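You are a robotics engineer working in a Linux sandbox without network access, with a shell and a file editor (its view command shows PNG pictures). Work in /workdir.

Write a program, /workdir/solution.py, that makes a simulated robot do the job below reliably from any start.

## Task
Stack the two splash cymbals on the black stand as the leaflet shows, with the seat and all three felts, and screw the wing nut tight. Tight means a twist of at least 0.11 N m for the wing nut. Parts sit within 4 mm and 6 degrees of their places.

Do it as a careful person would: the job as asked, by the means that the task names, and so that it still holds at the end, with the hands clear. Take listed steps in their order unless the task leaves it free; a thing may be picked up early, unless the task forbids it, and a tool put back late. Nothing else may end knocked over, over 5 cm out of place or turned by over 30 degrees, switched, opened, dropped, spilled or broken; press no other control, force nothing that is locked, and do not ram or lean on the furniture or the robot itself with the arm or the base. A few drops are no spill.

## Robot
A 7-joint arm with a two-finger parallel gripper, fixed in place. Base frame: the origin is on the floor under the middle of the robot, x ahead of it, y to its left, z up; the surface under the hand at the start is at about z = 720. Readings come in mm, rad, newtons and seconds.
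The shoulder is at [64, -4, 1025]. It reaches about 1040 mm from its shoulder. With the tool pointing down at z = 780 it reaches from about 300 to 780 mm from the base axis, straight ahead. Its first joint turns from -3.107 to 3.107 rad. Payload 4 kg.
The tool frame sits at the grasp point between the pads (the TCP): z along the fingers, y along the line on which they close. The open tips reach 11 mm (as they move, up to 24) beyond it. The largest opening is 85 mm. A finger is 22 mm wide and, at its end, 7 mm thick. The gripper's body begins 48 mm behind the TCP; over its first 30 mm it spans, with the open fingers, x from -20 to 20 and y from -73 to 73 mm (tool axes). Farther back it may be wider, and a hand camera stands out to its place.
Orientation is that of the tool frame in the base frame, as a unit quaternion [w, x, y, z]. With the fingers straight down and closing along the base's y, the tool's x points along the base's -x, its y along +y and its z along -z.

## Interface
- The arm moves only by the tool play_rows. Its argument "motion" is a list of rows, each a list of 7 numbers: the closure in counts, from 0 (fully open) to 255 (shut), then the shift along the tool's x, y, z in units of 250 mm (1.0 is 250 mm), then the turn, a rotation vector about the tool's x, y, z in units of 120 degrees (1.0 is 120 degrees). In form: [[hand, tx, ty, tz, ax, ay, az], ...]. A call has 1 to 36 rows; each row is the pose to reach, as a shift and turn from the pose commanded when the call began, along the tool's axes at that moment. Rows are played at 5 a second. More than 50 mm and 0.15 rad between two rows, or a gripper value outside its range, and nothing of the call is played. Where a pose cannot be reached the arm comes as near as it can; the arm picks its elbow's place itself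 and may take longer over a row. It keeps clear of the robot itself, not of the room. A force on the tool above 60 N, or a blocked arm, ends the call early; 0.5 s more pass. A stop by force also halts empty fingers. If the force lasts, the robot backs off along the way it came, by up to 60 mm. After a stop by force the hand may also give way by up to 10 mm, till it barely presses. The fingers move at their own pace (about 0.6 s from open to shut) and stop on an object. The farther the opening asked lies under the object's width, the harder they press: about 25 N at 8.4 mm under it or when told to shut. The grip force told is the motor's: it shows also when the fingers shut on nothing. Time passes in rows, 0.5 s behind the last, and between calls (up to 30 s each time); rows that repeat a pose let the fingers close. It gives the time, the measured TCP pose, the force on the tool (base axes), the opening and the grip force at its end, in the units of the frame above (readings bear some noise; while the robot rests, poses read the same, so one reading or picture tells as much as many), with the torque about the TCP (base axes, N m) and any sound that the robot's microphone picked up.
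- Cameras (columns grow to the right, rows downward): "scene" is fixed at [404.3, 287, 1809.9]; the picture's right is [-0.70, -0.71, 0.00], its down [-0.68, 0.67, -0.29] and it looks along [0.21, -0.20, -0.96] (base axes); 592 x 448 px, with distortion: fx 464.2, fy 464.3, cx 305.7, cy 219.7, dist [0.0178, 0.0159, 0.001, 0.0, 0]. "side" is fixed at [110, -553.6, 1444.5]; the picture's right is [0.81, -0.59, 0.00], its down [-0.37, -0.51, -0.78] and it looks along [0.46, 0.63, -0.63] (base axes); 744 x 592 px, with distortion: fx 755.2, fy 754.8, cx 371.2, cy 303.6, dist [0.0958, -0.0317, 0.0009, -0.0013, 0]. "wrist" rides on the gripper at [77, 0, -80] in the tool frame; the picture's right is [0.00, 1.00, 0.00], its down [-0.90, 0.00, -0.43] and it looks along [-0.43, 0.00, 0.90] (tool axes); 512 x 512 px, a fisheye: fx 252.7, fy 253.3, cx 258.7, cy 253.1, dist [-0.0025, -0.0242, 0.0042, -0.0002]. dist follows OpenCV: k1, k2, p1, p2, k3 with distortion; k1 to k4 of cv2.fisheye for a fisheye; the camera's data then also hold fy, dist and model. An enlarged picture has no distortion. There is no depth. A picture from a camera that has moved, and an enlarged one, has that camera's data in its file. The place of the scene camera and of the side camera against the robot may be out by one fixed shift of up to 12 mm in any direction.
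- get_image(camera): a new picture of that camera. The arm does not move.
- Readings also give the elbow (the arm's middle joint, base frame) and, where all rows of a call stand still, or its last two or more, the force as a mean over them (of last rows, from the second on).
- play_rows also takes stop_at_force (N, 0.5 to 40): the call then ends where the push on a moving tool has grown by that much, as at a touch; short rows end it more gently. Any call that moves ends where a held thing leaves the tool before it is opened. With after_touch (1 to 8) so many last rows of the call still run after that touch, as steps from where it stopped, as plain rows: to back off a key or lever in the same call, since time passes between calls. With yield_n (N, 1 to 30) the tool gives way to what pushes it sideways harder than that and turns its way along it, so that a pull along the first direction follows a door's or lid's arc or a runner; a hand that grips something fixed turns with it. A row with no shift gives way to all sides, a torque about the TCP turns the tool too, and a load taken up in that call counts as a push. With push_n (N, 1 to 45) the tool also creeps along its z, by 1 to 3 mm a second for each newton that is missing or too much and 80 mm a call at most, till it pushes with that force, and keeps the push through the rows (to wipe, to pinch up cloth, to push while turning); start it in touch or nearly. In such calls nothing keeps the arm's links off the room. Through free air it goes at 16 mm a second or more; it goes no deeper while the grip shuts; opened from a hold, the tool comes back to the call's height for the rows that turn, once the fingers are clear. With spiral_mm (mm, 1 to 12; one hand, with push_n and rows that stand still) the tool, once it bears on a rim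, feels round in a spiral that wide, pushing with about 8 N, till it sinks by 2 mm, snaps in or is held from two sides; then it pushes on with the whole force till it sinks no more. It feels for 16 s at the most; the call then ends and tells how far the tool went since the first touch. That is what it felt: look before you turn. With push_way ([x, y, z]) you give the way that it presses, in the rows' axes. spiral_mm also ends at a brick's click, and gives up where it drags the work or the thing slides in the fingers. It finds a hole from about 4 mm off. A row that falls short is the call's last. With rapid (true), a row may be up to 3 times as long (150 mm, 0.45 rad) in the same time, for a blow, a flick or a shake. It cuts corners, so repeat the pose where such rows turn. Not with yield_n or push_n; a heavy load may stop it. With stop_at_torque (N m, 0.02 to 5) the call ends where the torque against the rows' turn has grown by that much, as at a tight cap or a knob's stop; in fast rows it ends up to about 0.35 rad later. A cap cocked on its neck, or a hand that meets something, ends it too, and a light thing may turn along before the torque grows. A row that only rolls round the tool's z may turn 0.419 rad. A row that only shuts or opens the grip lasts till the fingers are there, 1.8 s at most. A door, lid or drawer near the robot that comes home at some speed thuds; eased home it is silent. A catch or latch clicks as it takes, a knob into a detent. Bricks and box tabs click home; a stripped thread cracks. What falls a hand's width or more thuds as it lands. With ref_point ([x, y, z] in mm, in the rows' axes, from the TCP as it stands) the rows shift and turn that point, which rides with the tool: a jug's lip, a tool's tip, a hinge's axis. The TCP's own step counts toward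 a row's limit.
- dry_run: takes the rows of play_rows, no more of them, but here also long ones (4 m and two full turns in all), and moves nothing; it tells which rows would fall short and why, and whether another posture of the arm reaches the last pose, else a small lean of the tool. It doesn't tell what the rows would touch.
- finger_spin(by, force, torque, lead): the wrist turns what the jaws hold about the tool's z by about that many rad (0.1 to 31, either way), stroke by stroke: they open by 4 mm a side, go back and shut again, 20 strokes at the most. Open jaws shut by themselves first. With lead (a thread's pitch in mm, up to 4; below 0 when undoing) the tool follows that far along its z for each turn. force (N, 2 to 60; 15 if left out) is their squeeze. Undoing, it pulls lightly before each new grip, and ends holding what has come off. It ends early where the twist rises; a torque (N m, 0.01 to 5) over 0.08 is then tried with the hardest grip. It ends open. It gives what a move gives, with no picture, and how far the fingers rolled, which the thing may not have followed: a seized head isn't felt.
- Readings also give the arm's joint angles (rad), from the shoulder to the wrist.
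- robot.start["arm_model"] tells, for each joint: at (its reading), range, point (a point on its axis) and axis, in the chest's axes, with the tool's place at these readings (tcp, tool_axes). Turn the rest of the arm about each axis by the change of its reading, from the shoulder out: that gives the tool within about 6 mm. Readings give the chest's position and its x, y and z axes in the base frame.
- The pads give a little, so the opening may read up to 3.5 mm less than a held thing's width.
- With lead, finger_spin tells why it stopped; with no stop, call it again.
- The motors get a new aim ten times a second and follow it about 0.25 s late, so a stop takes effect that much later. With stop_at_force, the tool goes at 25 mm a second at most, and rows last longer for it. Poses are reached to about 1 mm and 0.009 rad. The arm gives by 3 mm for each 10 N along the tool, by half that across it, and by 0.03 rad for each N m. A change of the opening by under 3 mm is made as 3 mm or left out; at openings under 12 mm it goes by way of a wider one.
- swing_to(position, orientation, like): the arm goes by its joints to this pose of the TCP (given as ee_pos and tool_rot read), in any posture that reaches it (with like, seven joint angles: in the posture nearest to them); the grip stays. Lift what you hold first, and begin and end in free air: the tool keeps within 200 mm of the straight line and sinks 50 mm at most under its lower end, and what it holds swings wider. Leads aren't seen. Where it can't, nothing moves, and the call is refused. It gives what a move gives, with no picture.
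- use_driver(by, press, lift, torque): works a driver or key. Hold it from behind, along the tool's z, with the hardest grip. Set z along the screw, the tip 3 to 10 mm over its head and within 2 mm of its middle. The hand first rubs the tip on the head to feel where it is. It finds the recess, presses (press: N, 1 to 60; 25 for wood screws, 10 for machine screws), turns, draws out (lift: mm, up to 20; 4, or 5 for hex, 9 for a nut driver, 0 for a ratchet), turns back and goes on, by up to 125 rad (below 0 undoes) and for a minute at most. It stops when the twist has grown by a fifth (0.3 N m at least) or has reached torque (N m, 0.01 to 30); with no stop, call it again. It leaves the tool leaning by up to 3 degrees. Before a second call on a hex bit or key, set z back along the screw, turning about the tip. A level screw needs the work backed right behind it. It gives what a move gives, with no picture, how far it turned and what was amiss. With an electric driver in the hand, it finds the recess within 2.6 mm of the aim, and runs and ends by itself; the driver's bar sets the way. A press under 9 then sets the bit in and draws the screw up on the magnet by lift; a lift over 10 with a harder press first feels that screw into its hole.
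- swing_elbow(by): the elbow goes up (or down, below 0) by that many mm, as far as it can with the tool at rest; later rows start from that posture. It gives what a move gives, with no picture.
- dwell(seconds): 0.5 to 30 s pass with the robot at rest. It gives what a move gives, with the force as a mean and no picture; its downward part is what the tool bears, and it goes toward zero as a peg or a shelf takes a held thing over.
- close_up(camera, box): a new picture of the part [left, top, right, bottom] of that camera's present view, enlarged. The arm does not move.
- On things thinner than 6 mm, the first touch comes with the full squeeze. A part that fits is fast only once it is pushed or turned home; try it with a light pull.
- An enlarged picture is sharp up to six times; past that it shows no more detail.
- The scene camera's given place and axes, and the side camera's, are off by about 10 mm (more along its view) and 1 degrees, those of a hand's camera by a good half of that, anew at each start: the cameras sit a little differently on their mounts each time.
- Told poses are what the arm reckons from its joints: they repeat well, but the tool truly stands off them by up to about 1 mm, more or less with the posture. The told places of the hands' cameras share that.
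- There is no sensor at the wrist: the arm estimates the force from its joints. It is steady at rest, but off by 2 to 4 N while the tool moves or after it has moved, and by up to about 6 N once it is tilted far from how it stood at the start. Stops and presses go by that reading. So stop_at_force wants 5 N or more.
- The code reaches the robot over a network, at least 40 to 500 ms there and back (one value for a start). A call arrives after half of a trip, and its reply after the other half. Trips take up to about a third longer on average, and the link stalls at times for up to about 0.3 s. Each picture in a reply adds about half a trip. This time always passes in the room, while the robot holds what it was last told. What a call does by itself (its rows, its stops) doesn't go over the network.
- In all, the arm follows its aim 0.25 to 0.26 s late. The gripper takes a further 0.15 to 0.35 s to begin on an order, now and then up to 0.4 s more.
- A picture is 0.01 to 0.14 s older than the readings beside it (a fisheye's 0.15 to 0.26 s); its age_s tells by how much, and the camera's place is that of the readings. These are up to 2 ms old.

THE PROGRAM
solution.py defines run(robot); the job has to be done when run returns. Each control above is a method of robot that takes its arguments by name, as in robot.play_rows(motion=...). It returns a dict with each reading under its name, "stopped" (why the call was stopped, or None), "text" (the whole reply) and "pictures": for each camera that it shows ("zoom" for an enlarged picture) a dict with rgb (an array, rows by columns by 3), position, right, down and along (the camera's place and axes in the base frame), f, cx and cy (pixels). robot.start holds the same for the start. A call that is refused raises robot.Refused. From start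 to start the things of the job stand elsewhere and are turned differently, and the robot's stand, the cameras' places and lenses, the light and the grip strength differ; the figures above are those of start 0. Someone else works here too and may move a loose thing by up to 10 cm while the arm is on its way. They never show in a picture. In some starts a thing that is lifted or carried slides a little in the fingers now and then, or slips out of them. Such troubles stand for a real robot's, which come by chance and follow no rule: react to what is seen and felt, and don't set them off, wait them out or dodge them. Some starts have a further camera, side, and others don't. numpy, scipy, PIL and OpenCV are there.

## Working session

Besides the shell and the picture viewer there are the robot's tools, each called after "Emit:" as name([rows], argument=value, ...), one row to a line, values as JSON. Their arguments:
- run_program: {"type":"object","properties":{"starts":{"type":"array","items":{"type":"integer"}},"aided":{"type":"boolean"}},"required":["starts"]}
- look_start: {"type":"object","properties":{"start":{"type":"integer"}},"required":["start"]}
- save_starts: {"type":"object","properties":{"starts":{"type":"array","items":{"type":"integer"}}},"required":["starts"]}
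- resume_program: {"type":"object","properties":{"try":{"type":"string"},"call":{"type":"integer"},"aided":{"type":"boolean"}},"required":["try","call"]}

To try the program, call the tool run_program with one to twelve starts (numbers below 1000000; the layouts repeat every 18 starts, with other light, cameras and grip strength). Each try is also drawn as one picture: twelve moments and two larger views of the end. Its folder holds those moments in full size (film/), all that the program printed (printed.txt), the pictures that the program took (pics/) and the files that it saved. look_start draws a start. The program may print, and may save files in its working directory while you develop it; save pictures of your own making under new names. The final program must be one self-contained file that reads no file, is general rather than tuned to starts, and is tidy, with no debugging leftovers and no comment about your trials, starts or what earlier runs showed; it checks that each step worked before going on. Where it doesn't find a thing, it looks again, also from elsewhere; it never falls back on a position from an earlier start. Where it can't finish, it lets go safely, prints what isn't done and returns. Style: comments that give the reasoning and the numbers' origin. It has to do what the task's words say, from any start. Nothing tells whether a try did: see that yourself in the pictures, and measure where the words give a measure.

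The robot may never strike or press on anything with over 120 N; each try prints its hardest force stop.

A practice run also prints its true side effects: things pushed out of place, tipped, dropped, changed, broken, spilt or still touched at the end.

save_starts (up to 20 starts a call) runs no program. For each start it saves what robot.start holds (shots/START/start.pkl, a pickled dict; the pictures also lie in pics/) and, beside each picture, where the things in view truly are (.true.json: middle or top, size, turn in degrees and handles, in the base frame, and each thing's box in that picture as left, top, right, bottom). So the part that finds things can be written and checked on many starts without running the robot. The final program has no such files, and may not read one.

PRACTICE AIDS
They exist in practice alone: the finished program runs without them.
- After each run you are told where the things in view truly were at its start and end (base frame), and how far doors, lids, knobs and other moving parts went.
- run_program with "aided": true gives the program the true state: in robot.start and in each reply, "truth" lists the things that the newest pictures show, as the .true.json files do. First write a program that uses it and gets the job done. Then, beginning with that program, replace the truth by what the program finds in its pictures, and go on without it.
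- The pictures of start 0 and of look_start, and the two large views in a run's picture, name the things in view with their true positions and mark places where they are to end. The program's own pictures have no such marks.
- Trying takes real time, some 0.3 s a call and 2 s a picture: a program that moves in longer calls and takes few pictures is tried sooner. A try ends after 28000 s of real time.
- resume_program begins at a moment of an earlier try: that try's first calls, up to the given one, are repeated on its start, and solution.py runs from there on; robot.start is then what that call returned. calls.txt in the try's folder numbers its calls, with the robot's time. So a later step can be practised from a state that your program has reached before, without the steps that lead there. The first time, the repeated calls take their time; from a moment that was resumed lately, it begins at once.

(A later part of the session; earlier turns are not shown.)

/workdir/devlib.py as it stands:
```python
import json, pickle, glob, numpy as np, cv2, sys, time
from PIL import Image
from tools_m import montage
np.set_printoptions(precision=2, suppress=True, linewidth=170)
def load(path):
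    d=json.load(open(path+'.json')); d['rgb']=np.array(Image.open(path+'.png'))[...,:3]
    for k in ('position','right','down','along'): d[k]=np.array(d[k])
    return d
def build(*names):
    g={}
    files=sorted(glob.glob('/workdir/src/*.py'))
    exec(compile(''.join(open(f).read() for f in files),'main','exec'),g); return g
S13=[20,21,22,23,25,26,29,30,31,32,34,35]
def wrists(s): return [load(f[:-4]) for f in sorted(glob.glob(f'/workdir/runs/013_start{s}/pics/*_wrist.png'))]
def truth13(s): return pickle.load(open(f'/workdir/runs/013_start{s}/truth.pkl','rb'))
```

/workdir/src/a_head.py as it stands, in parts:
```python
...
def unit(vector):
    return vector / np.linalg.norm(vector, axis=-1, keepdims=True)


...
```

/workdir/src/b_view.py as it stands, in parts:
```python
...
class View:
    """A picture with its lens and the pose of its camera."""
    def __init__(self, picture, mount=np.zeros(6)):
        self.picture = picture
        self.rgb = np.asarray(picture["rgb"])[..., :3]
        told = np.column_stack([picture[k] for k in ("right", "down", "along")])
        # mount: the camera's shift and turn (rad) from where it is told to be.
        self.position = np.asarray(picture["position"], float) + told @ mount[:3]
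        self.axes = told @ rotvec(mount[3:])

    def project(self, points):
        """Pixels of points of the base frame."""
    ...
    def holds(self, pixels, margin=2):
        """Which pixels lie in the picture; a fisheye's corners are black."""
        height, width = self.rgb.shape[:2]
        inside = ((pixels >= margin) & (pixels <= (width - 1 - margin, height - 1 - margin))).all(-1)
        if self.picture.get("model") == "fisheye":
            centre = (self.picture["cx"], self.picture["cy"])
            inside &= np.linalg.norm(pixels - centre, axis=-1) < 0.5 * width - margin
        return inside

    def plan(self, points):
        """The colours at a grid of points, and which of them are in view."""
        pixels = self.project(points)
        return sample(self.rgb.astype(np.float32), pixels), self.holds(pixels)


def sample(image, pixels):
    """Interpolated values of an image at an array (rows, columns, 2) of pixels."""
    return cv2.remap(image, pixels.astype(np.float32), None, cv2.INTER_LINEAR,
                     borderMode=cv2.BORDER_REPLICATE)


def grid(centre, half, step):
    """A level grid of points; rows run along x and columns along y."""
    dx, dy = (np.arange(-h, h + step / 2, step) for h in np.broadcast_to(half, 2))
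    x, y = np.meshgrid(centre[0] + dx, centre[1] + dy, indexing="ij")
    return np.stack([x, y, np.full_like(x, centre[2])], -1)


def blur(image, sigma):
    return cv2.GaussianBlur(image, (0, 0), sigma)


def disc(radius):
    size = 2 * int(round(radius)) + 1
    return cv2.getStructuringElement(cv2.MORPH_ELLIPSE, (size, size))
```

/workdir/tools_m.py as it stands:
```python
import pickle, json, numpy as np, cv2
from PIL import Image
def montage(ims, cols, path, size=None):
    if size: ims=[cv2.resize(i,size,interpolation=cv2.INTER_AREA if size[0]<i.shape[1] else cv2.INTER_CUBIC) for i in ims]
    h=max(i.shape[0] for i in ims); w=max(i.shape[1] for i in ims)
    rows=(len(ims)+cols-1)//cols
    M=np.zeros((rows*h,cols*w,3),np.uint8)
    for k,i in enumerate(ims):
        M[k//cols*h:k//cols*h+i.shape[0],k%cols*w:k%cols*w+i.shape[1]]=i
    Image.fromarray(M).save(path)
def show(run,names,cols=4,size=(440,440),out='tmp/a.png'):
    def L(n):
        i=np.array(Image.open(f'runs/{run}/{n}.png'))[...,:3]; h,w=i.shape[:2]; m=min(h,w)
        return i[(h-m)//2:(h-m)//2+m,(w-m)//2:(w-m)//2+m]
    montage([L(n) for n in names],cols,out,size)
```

View /workdir/tmp/a.png

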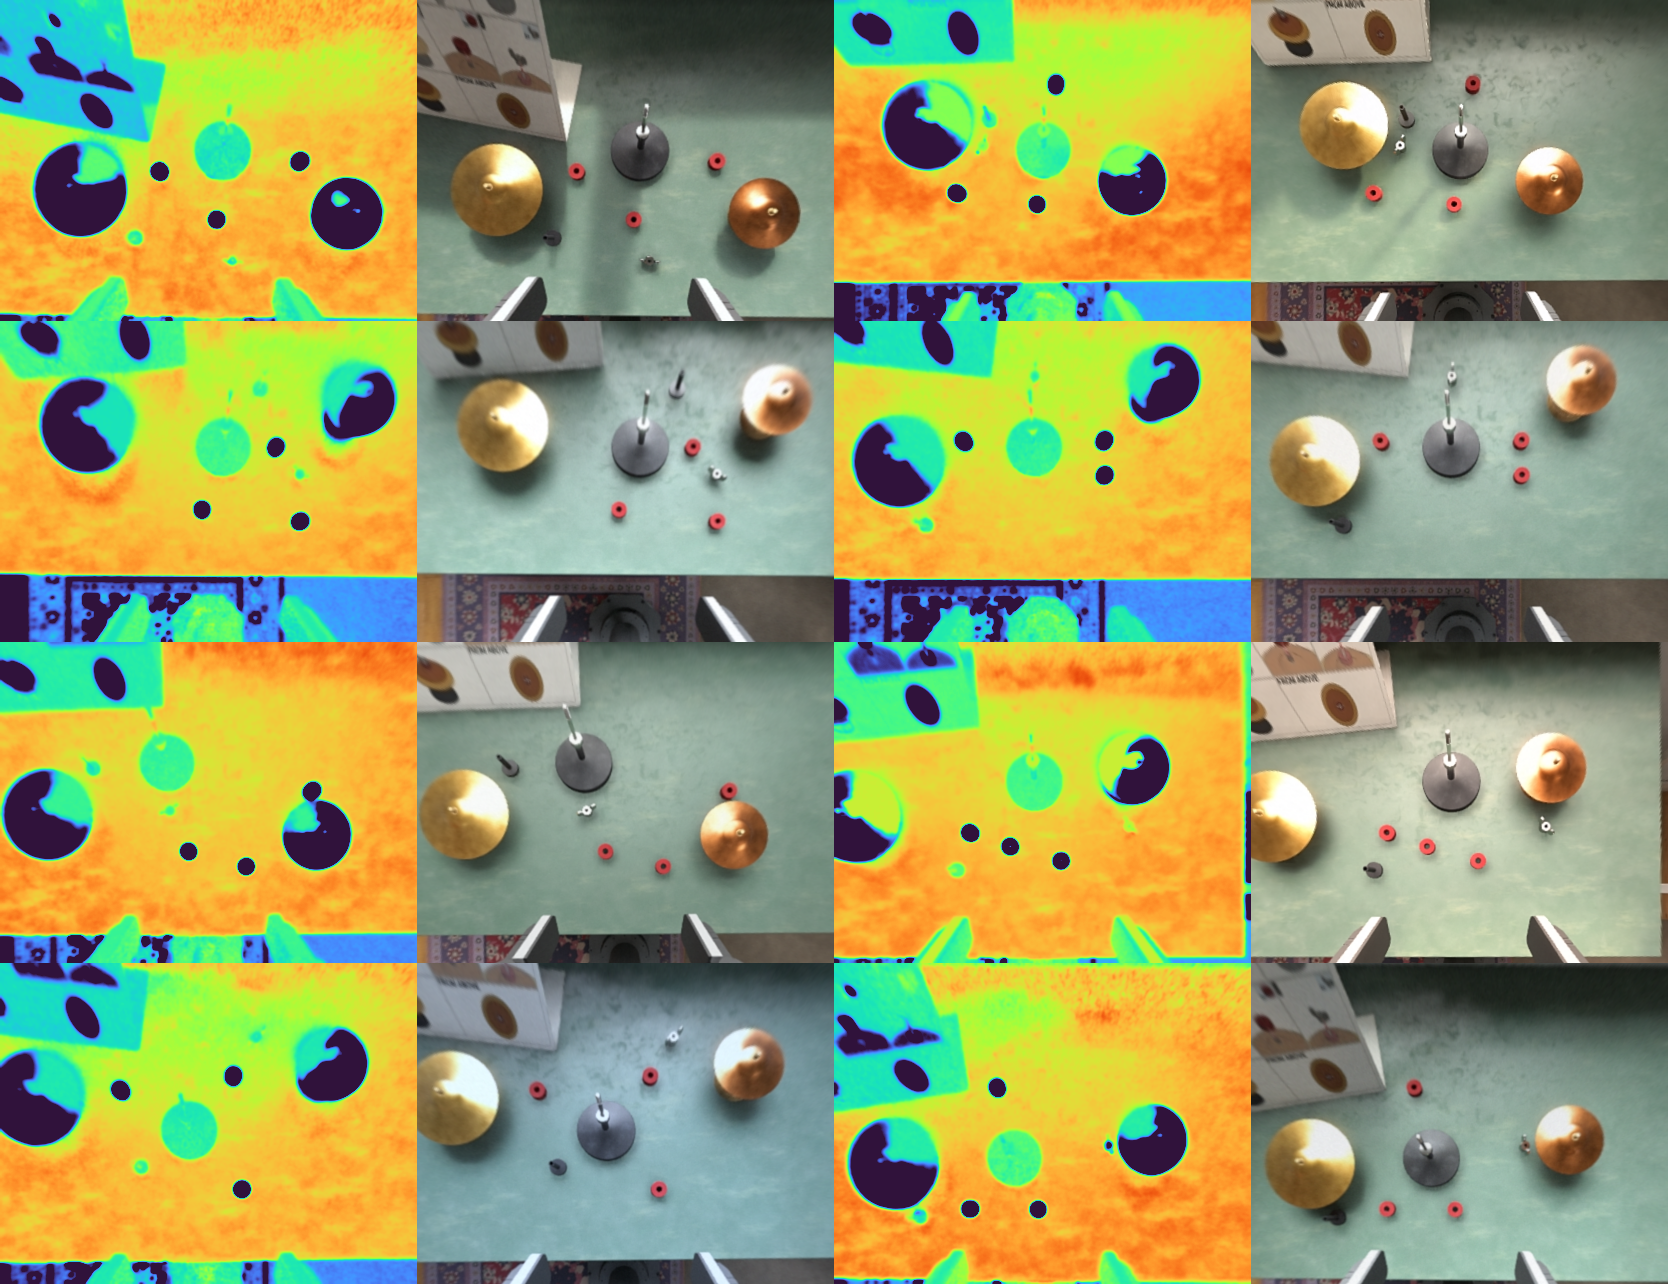

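```bash
cd /workdir && cat > src/c_rings.py <<'EOF'

# ---------------------------------------------------------------- fitting circular edges

def tone(colours):
    """Compressed colours, so that edges in shade count as much as lit ones."""
    return np.log(colours + 30.0)


def edge_directions(colours):
    """Per pixel (cos, sin) of twice the edge's angle, fading out for faint edges."""
    image = blur(tone(colours), 0.8)
    gx = cv2.Sobel(image, cv2.CV_32F, 0, 1, scale=1 / 8)
    gy = cv2.Sobel(image, cv2.CV_32F, 1, 0, scale=1 / 8)
    xx, yy, xy = (gx * gx).sum(-1), (gy * gy).sum(-1), (gx * gy).sum(-1)
    total = xx + yy + 0.05 ** 2          # 5 % per step lies well above the grain
    return (xx - yy) / total, 2 * xy / total


def ring_scores(view, rings, centre, half, step):
    """For each place of a level grid, how well an upright part there explains the picture."""
    whole = [(r, h) for r, h, seen in rings if seen == WHOLE and r > 2.5 * step]
    total = 0.0
    for radius, height in whole:
        pad = int(radius / step) + 3
        points = grid(centre + height * UP, np.add(half, pad * step), step)
        colours, inside = view.plan(points)
        x, y = np.mgrid[-pad:pad + 1, -pad:pad + 1]
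        band = np.exp(-(np.hypot(x, y) - radius / step) ** 2)
        twice = 2 * np.arctan2(y, x)
        for field, wave in zip(edge_directions(colours), (np.cos(twice), np.sin(twice))):
            kernel = (band * wave / band.sum()).astype(np.float32)
            total = total + cv2.filter2D(field * inside, -1, kernel)[pad:-pad, pad:-pad]
    return total / len(whole), grid(centre, half, step)


def peaks(scores, points, count, apart):
    """The best places of a score map, at least so far apart, with their scores."""
    scores = scores.copy()
    for _ in range(count):
        best = np.unravel_index(np.argmax(scores), scores.shape)
        yield points[best], float(scores[best])
        scores[np.linalg.norm(points - points[best], axis=-1) < apart] = -np.inf


class Fit:
    """Where a part is: the middle of its foot, its axis, and the share of its edges seen there."""

    def __init__(self, foot, axis=UP, support=0.0):
        self.foot, self.axis, self.support = np.array(foot, float), np.array(axis, float), support

    @property
    def tilt(self):
        return float(np.degrees(np.arccos(np.clip(self.axis[2], -1, 1))))

    def point(self, height):
        return self.foot + height * self.axis


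def ring_offsets(view, ring, fit, reach):
    """Look along spokes for the edge of one ring; gives the equations for the part's pose."""
    radius, height, seen = ring
    first = unit(np.cross([0.0, 1.0, 0.0], fit.axis))
    across = np.array([first, np.cross(fit.axis, first)])
    turn = np.linspace(0, 2 * np.pi, 72, endpoint=False)
    spokes = np.column_stack([np.cos(turn), np.sin(turn)]) @ across
    points = fit.point(height) + radius * spokes
    rays = unit(points - view.position)
    facing = -(spokes * rays).sum(1)
    keep = view.holds(view.project(points), 4) & {WHOLE: True, NEAR: facing > 0.05, FAR: facing < 0}[seen]
    if keep.sum() < 3:
        return None
    spokes, points, rays, facing = spokes[keep], points[keep], rays[keep], facing[keep]

    pixel = 1 / np.linalg.norm(view.project(points + spokes) - view.project(points), axis=1).max()
    step = max(0.6 * pixel, reach / 16)
    reach = max(reach, 2.5 * pixel)
    offsets = np.arange(-reach - 2 * step, reach + 2.5 * step, step)
    lines = points[:, None] + offsets[None, :, None] * spokes[:, None]
    profile = cv2.GaussianBlur(tone(view.plan(lines)[0]), (5, 1), 1.0)
    slope = np.linalg.norm(np.gradient(profile, axis=1), axis=-1)
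    crest = np.zeros_like(slope, bool)
    crest[:, 1:-1] = (slope[:, 1:-1] >= slope[:, :-2]) & (slope[:, 1:-1] > slope[:, 2:])
    # Of several edges on a spoke, a clear one near the expected place is the right one.
    merit = crest * np.sqrt(slope) * np.exp(-0.5 * (offsets / (0.6 * reach)) ** 2)
    rows, best = np.arange(len(points)), np.clip(merit.argmax(1), 1, len(offsets) - 2)
    before, top, after = (slope[rows, best + k] for k in (-1, 0, 1))
    found = offsets[best] + step * np.clip(
        0.5 * (before - after) / np.minimum(before - 2 * top + after, -1e-9), -1, 1)
    clear = crest[rows, best] * top ** 2 / (top ** 2 + 0.015 ** 2)
    # Seen aslant, a ring that rises seems to slide away from the camera.
    rise = facing / (rays @ fit.axis)
    moves = spokes + rise[:, None] * fit.axis
    leans = height * spokes - radius * rise[:, None] * spokes
    return np.column_stack([moves, leans[:, :2]]), found, clear, np.full(len(found), pixel)


def fit_rings(views, rings, start, reach=2.0, loose_z=0.01, loose_tilt=0.01):
    """Refine a part's pose; loose_z and loose_tilt say how far these may be off the start's."""
    fit = Fit(start.foot, start.axis)
    prior = 1 / np.array([50, 50, loose_z, np.radians(loose_tilt), np.radians(loose_tilt)])
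    for width in (reach, reach, reach / 2, reach / 2, 0.7, 0.7):
        parts = [ring_offsets(view, ring, fit, width) for view in views for ring in rings]
        parts = [p for p in parts if p]
        if not parts:
            return Fit(start.foot, start.axis)
        jacobian, found, clear, pixel = (np.concatenate(p) for p in zip(*parts))
        tolerance = np.maximum(0.3, 0.5 * pixel)
        so_far = np.r_[fit.foot - start.foot, (fit.axis - start.axis)[:2]]
        change = np.zeros(5)
        for scale in (max(width, 1.0) / 0.3, max(width, 1.0) / 0.6, 1.5, 1, 1):
            misfit = (found - jacobian @ change) / tolerance
            weight = clear / (1 + (misfit / scale) ** 2) ** 2 / (4 * tolerance) ** 2
            change = np.linalg.solve(jacobian.T * weight @ jacobian + np.diag(prior ** 2),
                                     jacobian.T * weight @ found - prior ** 2 * so_far)
        support = float(np.mean(clear * (np.abs(misfit) < 1.3)))
        fit = Fit(fit.foot + change[:3], unit(fit.axis + [*change[3:], 0]), support)
    return fit

EOF
cat > src/a_parts.py <<'EOF'

# Circular edges of the parts as (radius, height over the foot, the part of it that shows),
# measured in enlarged pictures.
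WHOLE, NEAR, FAR = "whole", "near half", "far half"
FELT = [(19.0, 12.7, WHOLE), (7.5, 12.7, WHOLE), (19.0, 0.0, NEAR)]
SEAT = [(20.0, 8.0, WHOLE), (6.25, 46.0, WHOLE), (4.55, 46.0, WHOLE), (20.0, 0.0, NEAR)]
NUT = [(11.0, 17.0, WHOLE), (4.4, 17.0, WHOLE)]
BASE = [(70.0, 12.0, WHOLE), (13.0, 85.0, WHOLE)]
TIP = [(3.15, 151.0, WHOLE)]
LARGE = [(100.0, 48.5, WHOLE), (7.5, 71.0, WHOLE)]
SMALL = [(76.0, 51.5, WHOLE), (7.5, 71.0, WHOLE)]
EOF
cat > src/d_calib.py <<'EOF'

# ---------------------------------------------------------------- the table and the hand camera

WORK = (np.array([640.0, 0.0, TABLE]), (440, 560))     # middle and half size of what the arm reaches


def bare_table(colours, inside, step):
    """Where a plan view shows nothing but the table: smooth, and about as green as most of it."""
    shade = tone(blur(colours, 1.0))
    rough = np.sqrt(sum((np.gradient(shade, axis=k) ** 2).sum(-1) for k in (0, 1))) / step
    green = shade[..., 1] - shade[..., 0]
    smooth = inside & (rough < 0.02)
    usual = np.median(green[smooth & (green > np.percentile(green[smooth], 40))])
    return smooth & (green > usual - 0.11)


def table_matches(first, second, step=1.5, size=32, slack=8):
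    """Pairs of table points at which two views show the same patch of the marbling."""
    points = grid(WORK[0], (360, 400), step)
    grain, clean = [], []
    for view in (first, second):
        colours, inside = view.plan(points)
        bare = cv2.erode(bare_table(colours, inside, step).astype(np.uint8), disc(6 / step))
        light = np.log(colours.sum(-1) + 30)
        weight = bare.astype(np.float32)
        smooth = [blur(light * weight, s) / (blur(weight, s) + 1e-6) for s in (1.0, 4.0)]
        grain.append((smooth[0] - smooth[1]) * weight)
        clean.append(weight)
    pairs = []
    for i in range(slack, points.shape[0] - size - slack, size // 2):
        for j in range(slack, points.shape[1] - size - slack, size // 2):
            patch = np.s_[i:i + size, j:j + size]
            if min(clean[0][patch].mean(), clean[1][patch].mean()) < 0.9:
                continue
            around = grain[1][i - slack:i + size + slack, j - slack:j + size + slack]
            match = cv2.matchTemplate(around, grain[0][patch], cv2.TM_CCOEFF_NORMED)
            a, b = np.unravel_index(match.argmax(), match.shape)
            if match[a, b] < 0.55 or not (0 < a < 2 * slack and 0 < b < 2 * slack):
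                continue
            slope = np.array([match[a + 1, b] - match[a - 1, b], match[a, b + 1] - match[a, b - 1]]) / 2
            mixed = (match[a + 1, b + 1] - match[a + 1, b - 1] - match[a - 1, b + 1] + match[a - 1, b - 1]) / 4
            curve = np.array([[match[a + 1, b] + match[a - 1, b] - 2 * match[a, b], mixed],
                              [mixed, match[a, b + 1] + match[a, b - 1] - 2 * match[a, b]]])
            if np.linalg.eigvalsh(curve)[1] > -0.02:
                continue
            shift = np.array([a, b]) - slack - np.linalg.solve(curve, slope)
            here = points[patch].mean((0, 1))
            pairs.append([here, here + step * np.array([*shift, 0])])
    return np.reshape(pairs, (-1, 2, 3))


def calibrate(pictures):
    """The hand camera's mount: the one with which all pictures put the marbling in the same place."""
    mount = np.zeros(6)
    spread = np.r_[[6.0] * 3, np.radians([0.7] * 3)]       # what the task says it may be off by
    for slack in (12, 4):
        views = [View(p, mount) for p in pictures]
        seen = []
        for i, j in zip(*np.triu_indices(len(views), 1)):
            pairs = table_matches(views[i], views[j], slack=slack)
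            seen.append([(k, (pairs[:, n] - views[k].position) @ views[k].axes) for n, k in enumerate((i, j))])

        def misfit(trial):
            moved = [View(p, trial) for p in pictures]
            apart = []
            for both in seen:
                ends = []
                for k, rays in both:
                    rays = rays @ moved[k].axes.T
                    ends.append(rays[:, :2] * (TABLE - moved[k].position[2]) / rays[:, 2:] + moved[k].position[:2])
                apart.append((ends[0] - ends[1]).ravel())
            return np.concatenate([*apart, 0.3 * trial / spread])

        for scale in (3.0, 0.5):
            solved = least_squares(misfit, mount, x_scale=spread, loss="cauchy", f_scale=scale)
            mount = solved.x
    return mount, solved.fun
EOF
cat > t2.py <<'EOF'
from devlib import *
globals().update(build())
for s in S13:
    W=wrists(s)[1:]; t0=time.time()
    m,f=calibrate(W); T=truth13(s)
    print(s,'mount',m[:3],np.degrees(m[3:]),'n',len(f)//2,'med',round(np.median(abs(f)),2),'t',round(time.time()-t0,1))
    for t in T:
        if t['name']=='cymbal felt':
            c=at(t['centre'],720); out=[]
            for p in W:
                v=View(p,m)
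                if not v.holds(v.project(c),20): out.append('     --        '); continue
                F=fit_rings([v],FELT,Fit(c),3)
                out.append('%5.2f %5.2f %.2f'%(*(F.foot-c)[:2],F.support))
            print('    ',' | '.join(out))
    pickle.dump(m,open(f'tmp/mount{s}.pkl','wb'))
EOF
python3 t2.py
```

```text
20 mount [-2.05 -5.24  6.91] [-0.73 -0.24 -0.05] n 745 med 0.39 t 3.5
     -0.96 -1.40 0.59 | -1.12  0.36 0.52 | -0.01 -0.02 0.54 | -0.64  0.17 0.51 |      --        
      0.36 -2.03 0.52 | -0.49 -2.11 0.47 | -0.53 -1.17 0.65 |  0.00 -0.72 0.47 |      --        
     -0.06 -0.79 0.56 |      --         | -0.78 -3.13 0.45 | -1.87 -3.39 0.47 | -1.72 -2.25 0.43
21 mount [ 5.08  2.4  10.26] [ 0.01 -0.17 -0.33] n 600 med 0.36 t 3.1
      0.72 -0.88 0.56 |  1.10 -1.89 0.35 |  0.29 -1.92 0.38 | -0.12 -0.42 0.50 |  0.84 -1.33 0.39
      0.78 -0.77 0.46 |  0.64 -0.83 0.52 |  1.15 -1.95 0.49 |  0.87 -1.84 0.57 |  1.03 -1.07 0.58
     -0.67 -1.11 0.47 |  0.06 -0.32 0.42 |  0.61 -1.02 0.45 |  0.31 -1.15 0.35 |      --        
22 mount [ 0.89 -7.6  -5.42] [0.91 0.2  0.39] n 900 med 0.33 t 3.0
     -0.66  1.83 0.68 | -0.27  0.65 0.78 |      --         | -0.43  1.41 0.61 | -0.41  0.81 0.74
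     -1.50  1.50 0.67 | -0.85  1.26 0.66 | -0.49  1.21 0.64 | -1.05  1.19 0.61 | -1.17  1.28 0.69
      0.13  2.22 0.81 |      --         |  0.21  1.91 0.75 |  0.91  2.11 0.63 |  0.61  2.24 0.67
23 mount [-4.21  2.57 -0.5 ] [-0.29  0.27 -0.25] n 851 med 0.42 t 3.4
      0.09  2.03 0.36 |  0.22  0.38 0.34 | -1.29  0.79 0.39 | -0.61  1.01 0.37 |      --        
      0.39 -1.30 0.38 | -0.29  0.72 0.39 |  0.22  0.98 0.45 | -0.51 -1.14 0.42 |      --        
     -1.10  0.89 0.48 | -0.29  0.28 0.49 | -0.31 -0.45 0.43 | -0.12 -1.03 0.43 | -0.05 -0.27 0.48
25 mount [ 2.45 -2.09  3.83] [ 0.2  -0.11 -0.16] n 986 med 0.39 t 3.7
     -0.94 -2.06 0.46 | -2.15 -1.32 0.46 | -0.64 -1.44 0.43 | -0.28 -1.07 0.54 | -1.12 -0.32 0.35
     -2.21 -0.57 0.52 | -1.79 -0.67 0.45 | -0.52 -1.01 0.35 | -1.39 -0.53 0.46 |      --        
     -3.32 -1.20 0.43 |      --         |      --         | -2.57 -2.04 0.23 | -2.77 -4.09 0.43
26 mount [-6.23 -2.59 -1.91] [-0.13  0.01  0.04] n 789 med 0.4 t 3.3
     -0.35 -2.45 0.21 |      --         | -0.74 -3.43 0.48 | -1.33 -1.68 0.40 | -1.16 -1.74 0.42
      0.19 -1.08 0.54 |  0.37 -1.92 0.51 |      --         | -0.03 -1.54 0.52 | -0.21  0.26 0.49
      0.11 -1.37 0.54 | -0.72 -1.12 0.53 | -0.27 -1.21 0.61 | -0.05 -1.03 0.54 | -0.23 -0.12 0.46
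29 mount [ 3.09  3.32 -7.03] [ 0.57  0.12 -0.03] n 1018 med 0.33 t 3.4
     -2.65  0.08 0.66 | -1.40 -0.14 0.73 | -2.22  0.23 0.73 | -1.76 -0.41 0.61 | -1.80 -0.03 0.65
     -2.56  2.01 0.66 | -2.17  1.20 0.64 |      --         | -2.04  1.00 0.70 |      --        
     -3.21  1.32 0.72 | -1.78  1.08 0.82 |      --         | -2.30  0.18 0.63 | -2.46  0.46 0.62
30 mount [-1.67  2.13 -0.16] [-0.14 -0.04  0.69] n 1431 med 0.37 t 3.8
     -2.77  0.94 0.51 |      --         | -1.49  1.05 0.53 | -2.06 -0.08 0.51 | -1.43  0.28 0.52
     -1.18  0.54 0.37 | -1.53  1.61 0.46 | -1.96  1.48 0.55 | -2.62  1.05 0.45 | -1.39  1.41 0.40
     -1.88  0.71 0.67 |      --         | -2.21  1.04 0.57 | -1.81 -0.36 0.51 | -1.40 -0.47 0.57
31 mount [ 4.03  2.6  -6.86] [-0.41  0.33  0.19] n 1622 med 0.33 t 3.6
      0.60 -1.01 0.47 |  2.69  0.41 0.33 |  1.38 -0.07 0.54 |  1.61  0.18 0.50 |      --        
      0.09 -0.64 0.66 |  0.31 -0.80 0.62 |  1.25 -1.29 0.63 |  0.26 -2.01 0.66 |  0.42 -1.12 0.75
     -0.46 -0.82 0.67 |  0.22 -0.84 0.68 | -0.01 -1.01 0.69 | -0.19 -1.65 0.55 | -0.08 -1.30 0.61
32 mount [1.4  5.01 5.91] [0.07 0.06 0.02] n 1383 med 0.33 t 3.6
     -1.64 -0.48 0.70 | -1.43 -0.47 0.74 | -1.27 -0.36 0.69 | -0.76 -0.82 0.51 | -1.41  0.21 0.70
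     -1.04 -0.47 0.72 | -0.88 -0.51 0.65 | -0.96 -0.64 0.70 | -1.02 -1.47 0.68 | -0.99 -0.31 0.72
     -1.30  0.06 0.68 |      --         | -1.50 -0.20 0.69 | -1.74 -1.33 0.47 | -1.56 -0.48 0.56
34 mount [ 2.86 -4.02  9.15] [-0.37  0.43  0.4 ] n 1435 med 0.37 t 3.6
     -1.39  1.29 0.53 | -0.74  0.57 0.57 | -0.14 -0.22 0.57 | -0.74 -0.43 0.56 | -0.59  0.35 0.65
     -0.51  2.34 0.38 | -1.35  0.67 0.42 | -0.26  0.53 0.45 | -0.43  1.28 0.37 | -0.19  1.38 0.41
     -2.13  0.88 0.33 |      --         |      --         |  1.38 -0.45 0.36 | -1.68 -0.32 0.41
35 mount [ 4.78 -4.32 -2.72] [-0.06  0.1  -0.75] n 914 med 0.41 t 3.1
      0.51  1.63 0.35 | -1.32  0.29 0.43 | -3.28  0.54 0.47 | -1.71  2.30 0.37 | -2.95 -0.11 0.40
     -1.99 -0.48 0.55 | -0.79 -0.53 0.62 | -1.08 -0.99 0.52 | -0.49 -1.67 0.48 | -0.99 -0.84 0.60
     -2.62  0.77 0.48 |      --         | -2.06 -0.80 0.51 | -1.33 -2.44 0.42 | -1.75 -1.05 0.47
```

```bash
cd /workdir && python3 - <<'EOF'
s=open('src/c_rings.py').read()
i=s.index('def ring_offsets')
s=s[:i]+'''def ring_points(fit, radius, height, count=72):
    """Points round a ring of a part, and the outward directions there."""
    first = unit(np.cross([0.0, 1.0, 0.0], fit.axis))
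    turn = np.linspace(0, 2 * np.pi, count, endpoint=False)[:, None]
    spokes = np.cos(turn) * first + np.sin(turn) * np.cross(fit.axis, first)
    return fit.point(height) + radius * spokes, spokes


def ring_offsets(view, ring, fit, reach):
    """Look across one ring for its edge.  Per point: how it moves with the part's pose, how far
    off the edge is (both in mm across the line of sight), how clear it is, and a pixel's size."""
    radius, height, seen = ring
    points, spokes = ring_points(fit, radius, height, 72 if radius < 30 else 144)
    facing = (spokes * unit(view.position - points)).sum(1)
    pixels = view.project(points)
    keep = view.holds(pixels, 4) & {WHOLE: True, NEAR: facing > 0.05, FAR: facing < 0}[seen]
    keep &= ~view.hidden(points)
    if keep.sum() < 3:
        return None
    points, spokes, pixels = points[keep], spokes[keep], pixels[keep]
    shifts = np.stack([view.project(points + e) - pixels for e in np.eye(3)], -1)
    along = unit(np.einsum("nij,nj->ni", shifts, np.cross(fit.axis, spokes)))
    normal = along[:, ::-1] * (1, -1)
    pixel = np.sqrt(2 / (shifts ** 2).sum((1, 2)))

    reach = max(reach, 2.0 * pixel.mean())
    step = max(0.6 * pixel.mean(), reach / 16)
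    offsets = np.arange(-reach - 2 * step, reach + 2.5 * step, step)
    lines = pixels[:, None] + offsets[None, :, None] * (normal / pixel[:, None])[:, None]
    profile = cv2.GaussianBlur(tone(sample(view.colours, lines)), (5, 1), 1.0)
    slope = np.linalg.norm(np.gradient(profile, axis=1), axis=-1)
    crest = np.zeros_like(slope, bool)
    crest[:, 1:-1] = (slope[:, 1:-1] >= slope[:, :-2]) & (slope[:, 1:-1] > slope[:, 2:])
    # Of several edges on a line, a clear one near the expected place is the right one.
    merit = crest * np.sqrt(slope) * np.exp(-0.5 * (offsets / (0.6 * reach)) ** 2)
    rows, best = np.arange(len(points)), np.clip(merit.argmax(1), 1, len(offsets) - 2)
    before, top, after = (slope[rows, best + k] for k in (-1, 0, 1))
    found = offsets[best] + step * np.clip(
        0.5 * (before - after) / np.minimum(before - 2 * top + after, -1e-9), -1, 1)
    clear = crest[rows, best] * top ** 2 / (top ** 2 + 0.015 ** 2)

    moves = np.einsum("ni,nij->nj", normal, shifts) * pixel[:, None]
    lever = np.cross(points - fit.foot, moves)
    return np.column_stack([moves, lever[:, 1], -lever[:, 0]]), found, clear, pixel


'''+s[s.index('def fit_rings'):]
open('src/c_rings.py','w').write(s)
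s=open('src/b_view.py').read()
s=s.replace('''        self.rgb = np.asarray(picture["rgb"])[..., :3]
''','''        self.colours = np.asarray(picture["rgb"], np.float32)[..., :3]
''').replace('self.rgb.shape','self.colours.shape').replace('self.rgb.astype(np.float32)','self.colours')
s=s.replace('''    def plan(self''','''    def hidden(self, points):
        return np.zeros(points.shape[:-1], bool)

    def plan(self''')
open('src/b_view.py','w').write(s)
EOF
cat >> devlib.py <<'EOF'
def overlay(g,view,items,scale=1,box=None):
    im=cv2.resize(view.colours.astype(np.uint8),None,fx=scale,fy=scale,interpolation=cv2.INTER_CUBIC).copy()
    for rings,fit in items:
        for r,h,seen in rings:
            P,S=g['ring_points'](fit,r,h,48)
            f=(S*(view.position-P)).sum(1)
            if seen==g['NEAR']: P=P[f>0]
            if seen==g['FAR']: P=P[f<0]
            for u in (view.project(P)+.5)*scale-.5:
                if np.abs(u).max()<1e4: cv2.circle(im,(int(round(u[0])),int(round(u[1]))),1,(0,255,255),-1)
    return im
EOF
cat > t3.py <<'EOF'
from devlib import *
g=build(); globals().update(g)
T={t['name']+str(i):t['centre'] for i,t in enumerate(json.load(open('shots/0/pics/000_scene.true.json')))} if 0 else None
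ims=[]
def go(run,name,rings,xy,z=720,search=12,step=0.4):
    v=View(pickle.load(open(f'runs/{run}_start0/{name}.pkl','rb')))
    sc,P=ring_scores(v,rings,at(xy,z),search,step); c,s=next(peaks(sc,P,1,5))
    F=fit_rings([v],rings,Fit(c),1.0)
    F2=fit_rings([v],rings,F,1.0,loose_z=8)
    rr=[]
    for r in rings:
        o=ring_offsets(v,r,F2,0.8); rr.append(None if o is None else round(float(np.median(o[1][o[2]>.3])),2))
    print(name,'score %.2f'%s,F.foot,'sup %.2f'%F.support,F2.foot,'sup %.2f'%F2.support,rr)
    ims.append(overlay(g,v,[(rings,F2)]))
st=pickle.load(open('shots/0/start.pkl','rb'))
import glob
tr=json.load(open(glob.glob('shots/0/**/*scene*.true.json',recursive=True)[0]))
tr=tr if isinstance(tr,list) else tr['things']
for t in tr: print(t['name'],t['centre'])
C=lambda n,k=0:[t['centre'] for t in tr if t['name']==n][k]
def centre_of(run,name,z):
    v=View(pickle.load(open(f'runs/{run}_start0/{name}.pkl','rb'))); p=v.picture
    d=v.axes@[(256-p['cx'])/p['f'],(256-p['cy'])/p['f'],1]; return v.position+d*(z-v.position[2])/d[2]
go('005','felt_top',FELT,centre_of('005','felt_top',730))
go('005','nut_top',NUT,C('wing nut')); go('005','nut_obl',NUT,C('wing nut'))
go('005','seat_top',SEAT,C('cymbal seat')); go('005','seat_obl',SEAT,C('cymbal seat'))
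go('005','stand_top',BASE+TIP,C('cymbal stand')); go('005','stand_obl',BASE+TIP,C('cymbal stand'))
go('005','small_top',SMALL,C('small splash cymbal'))
montage(ims,4,'tmp/a.png')
EOF
python3 t3.py
```

```text
cymbal stand [690.0, 80.0, 795.0]
cymbal seat [670.0, 208.0, 743.0]
cymbal felt [495.0, -203.0, 726.0]
large splash cymbal [677.0, 344.0, 780.0]
cymbal felt [743.0, -56.0, 726.0]
small splash cymbal [714.0, -256.0, 781.0]
cymbal felt [561.0, -40.0, 726.0]
wing nut [633.0, -94.0, 732.0]
felt_top score 0.95 [557.17 -38.86 720.  ] sup 0.99 [557.13 -38.87 720.43] sup 0.99 [-0.07, 0.04, None]
nut_top score 0.67 [628.69 -93.59 720.  ] sup 0.78 [629.63 -93.44 714.76] sup 0.88 [0.1, -0.11]
nut_obl score 0.77 [629.21 -93.53 720.  ] sup 0.82 [632.49 -93.42 715.56] sup 0.96 [0.05, -0.07]
seat_top score 0.71 [666.64 209.25 720.  ] sup 0.96 [666.62 209.23 720.47] sup 0.96 [-0.02, -0.03, 0.06, None]
seat_obl score 0.77 [667.   209.01 720.  ] sup 0.81 [667.33 209.01 719.3 ] sup 0.81 [0.01, 0.02, 0.13, -0.27]
stand_top score 0.50 [685.65  81.5  720.  ] sup 0.84 [685.6   81.51 720.19] sup 0.84 [-0.0, 0.1, -0.21]
stand_obl score 0.50 [688.15  81.47 720.  ] sup 0.67 [687.88  81.45 720.52] sup 0.64 [0.4, 0.15, 0.06]
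small_top score 0.45 [ 711.26 -257.42  720.  ] sup 0.67 [ 709.32 -255.91  722.85] sup 0.91 [0.01, 0.03]
```

View /workdir/tmp/a.png

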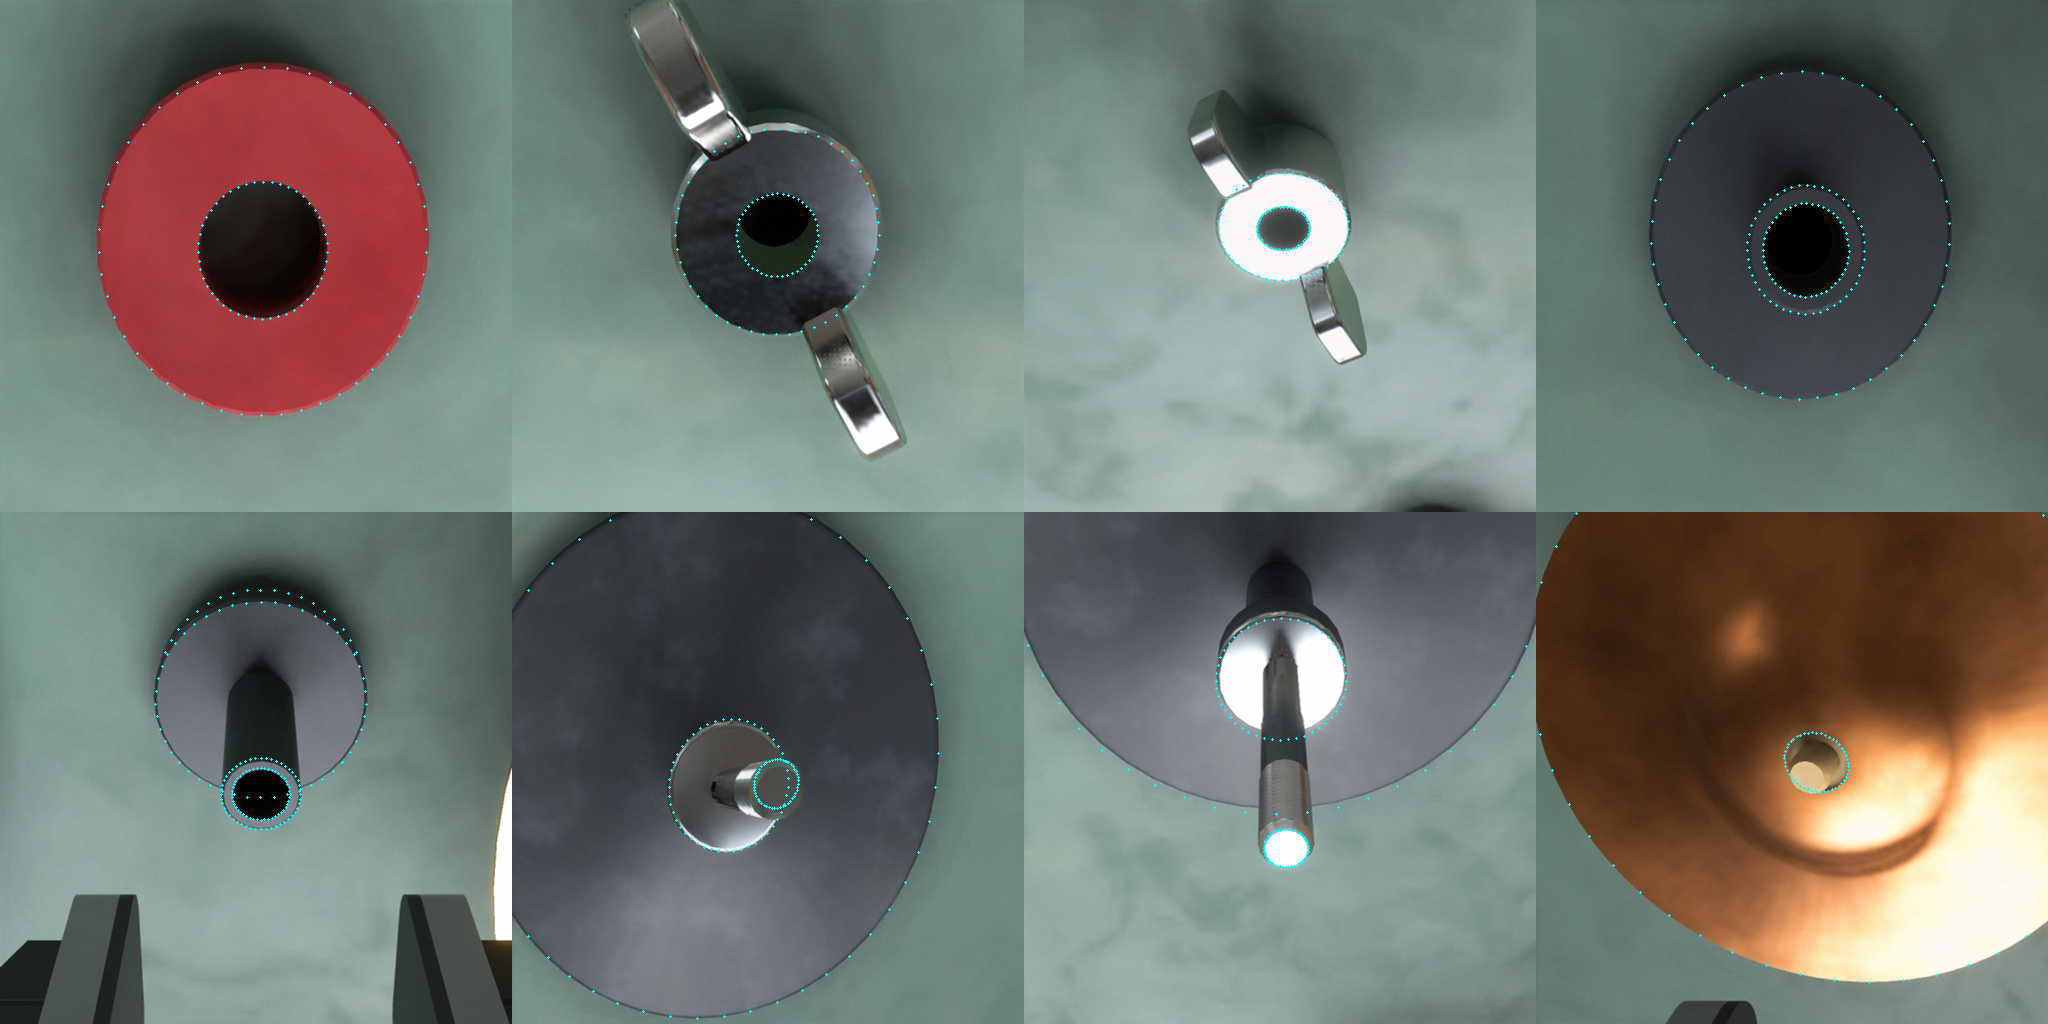

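```bash
cd /workdir && sed -i 's/^NUT = .*/NUT = [(10.55, 17.0, WHOLE), (4.3, 17.0, WHOLE)]/; s/^BASE = .*/BASE = [(69.7, 9.0, WHOLE), (12.4, 85.0, WHOLE)]/' src/a_parts.py && cat > t4.py <<'EOF'
from devlib import *
g=build(); globals().update(g)
K={'cymbal felt':(FELT,1.5),'cymbal seat':(SEAT,1.5),'wing nut':(NUT,1.5),'cymbal stand':(BASE,3),'large splash cymbal':(LARGE,3),'small splash cymbal':(SMALL,3)}
for s in S13:
    m=pickle.load(open(f'tmp/mount{s}.pkl','rb')); v=View(wrists(s)[1],m); T=truth13(s); t0=time.time()
    out=[]
    for n,(rings,step) in K.items():
        sc,P=ring_scores(v,rings,WORK[0],(360,480),step)
        o=[]
        for c,x in peaks(sc,P,5 if 'felt' in n else 3,25):
            near=[t['name'] for t in T if gap(t['centre'],c)<8 and 'rest' not in t['name']]
            o.append(('*' if n in near else near[0].split()[-1][0] if near else '')+'%d'%(100*x))
        out.append(n.split()[-1][:4]+':'+','.join(o))
    print(s,'  '.join(out),round(time.time()-t0,1))
EOF
python3 t4.py
```

```text
20 felt:*88,*88,*87,s61,44  seat:*83,68,62  nut:f69,f68,f66  stan:*52,45,45  cymb:*88,34,33  cymb:*85,43,41 0.8
21 felt:*91,*89,*88,45,43  seat:f84,66,62  nut:f71,f68,f67  stan:47,*47,43  cymb:*90,37,36  cymb:*90,47,44 0.8
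22 felt:*90,*85,*85,49,48  seat:74,62,59  nut:*89,f67,66  stan:52,48,42  cymb:*91,32,31  cymb:*86,56,37 0.8
23 felt:*89,*85,*84,49,48  seat:78,69,58  nut:f80,*79,f74  stan:*47,42,42  cymb:*88,43,34  cymb:*80,51,43 0.8
25 felt:*87,*85,*83,48,46  seat:63,62,58  nut:*79,f73,f67  stan:*48,43,43  cymb:*88,34,33  cymb:*84,39,38 0.8
26 felt:*87,*86,s61,31,31  seat:*69,61,61  nut:f68,f60,55  stan:*50,40,40  cymb:*89,37,35  cymb:*86,46,42 0.8
29 felt:*91,*88,*87,s67,47  seat:f84,*64,62  nut:*81,f70,f67  stan:*51,44,39  cymb:*91,39,38  cymb:*83,49,40 0.7
30 felt:*88,*86,*85,s71,40  seat:*75,65,63  nut:f72,*66,f63  stan:*65,45,44  cymb:*87,33,33  cymb:*86,44,40 0.8
31 felt:*90,*89,*86,s42,40  seat:f75,f70,62  nut:*85,f72,f66  stan:*59,46,44  cymb:*88,33,32  cymb:*89,54,42 0.7
32 felt:*89,*88,*86,s50,n46  seat:f78,*62,62  nut:*92,f60,f59  stan:*56,44,42  cymb:*90,35,32  cymb:*84,43,38 0.7
34 felt:*90,*87,*85,s60,42  seat:f76,66,*63  nut:f75,f75,*75  stan:*47,46,43  cymb:*88,38,35  cymb:*84,39,39 0.7
35 felt:*89,*86,*85,50,n43  seat:f91,66,64  nut:f76,f69,f63  stan:47,f45,43  cymb:*90,40,34  cymb:*86,43,42 0.8
```

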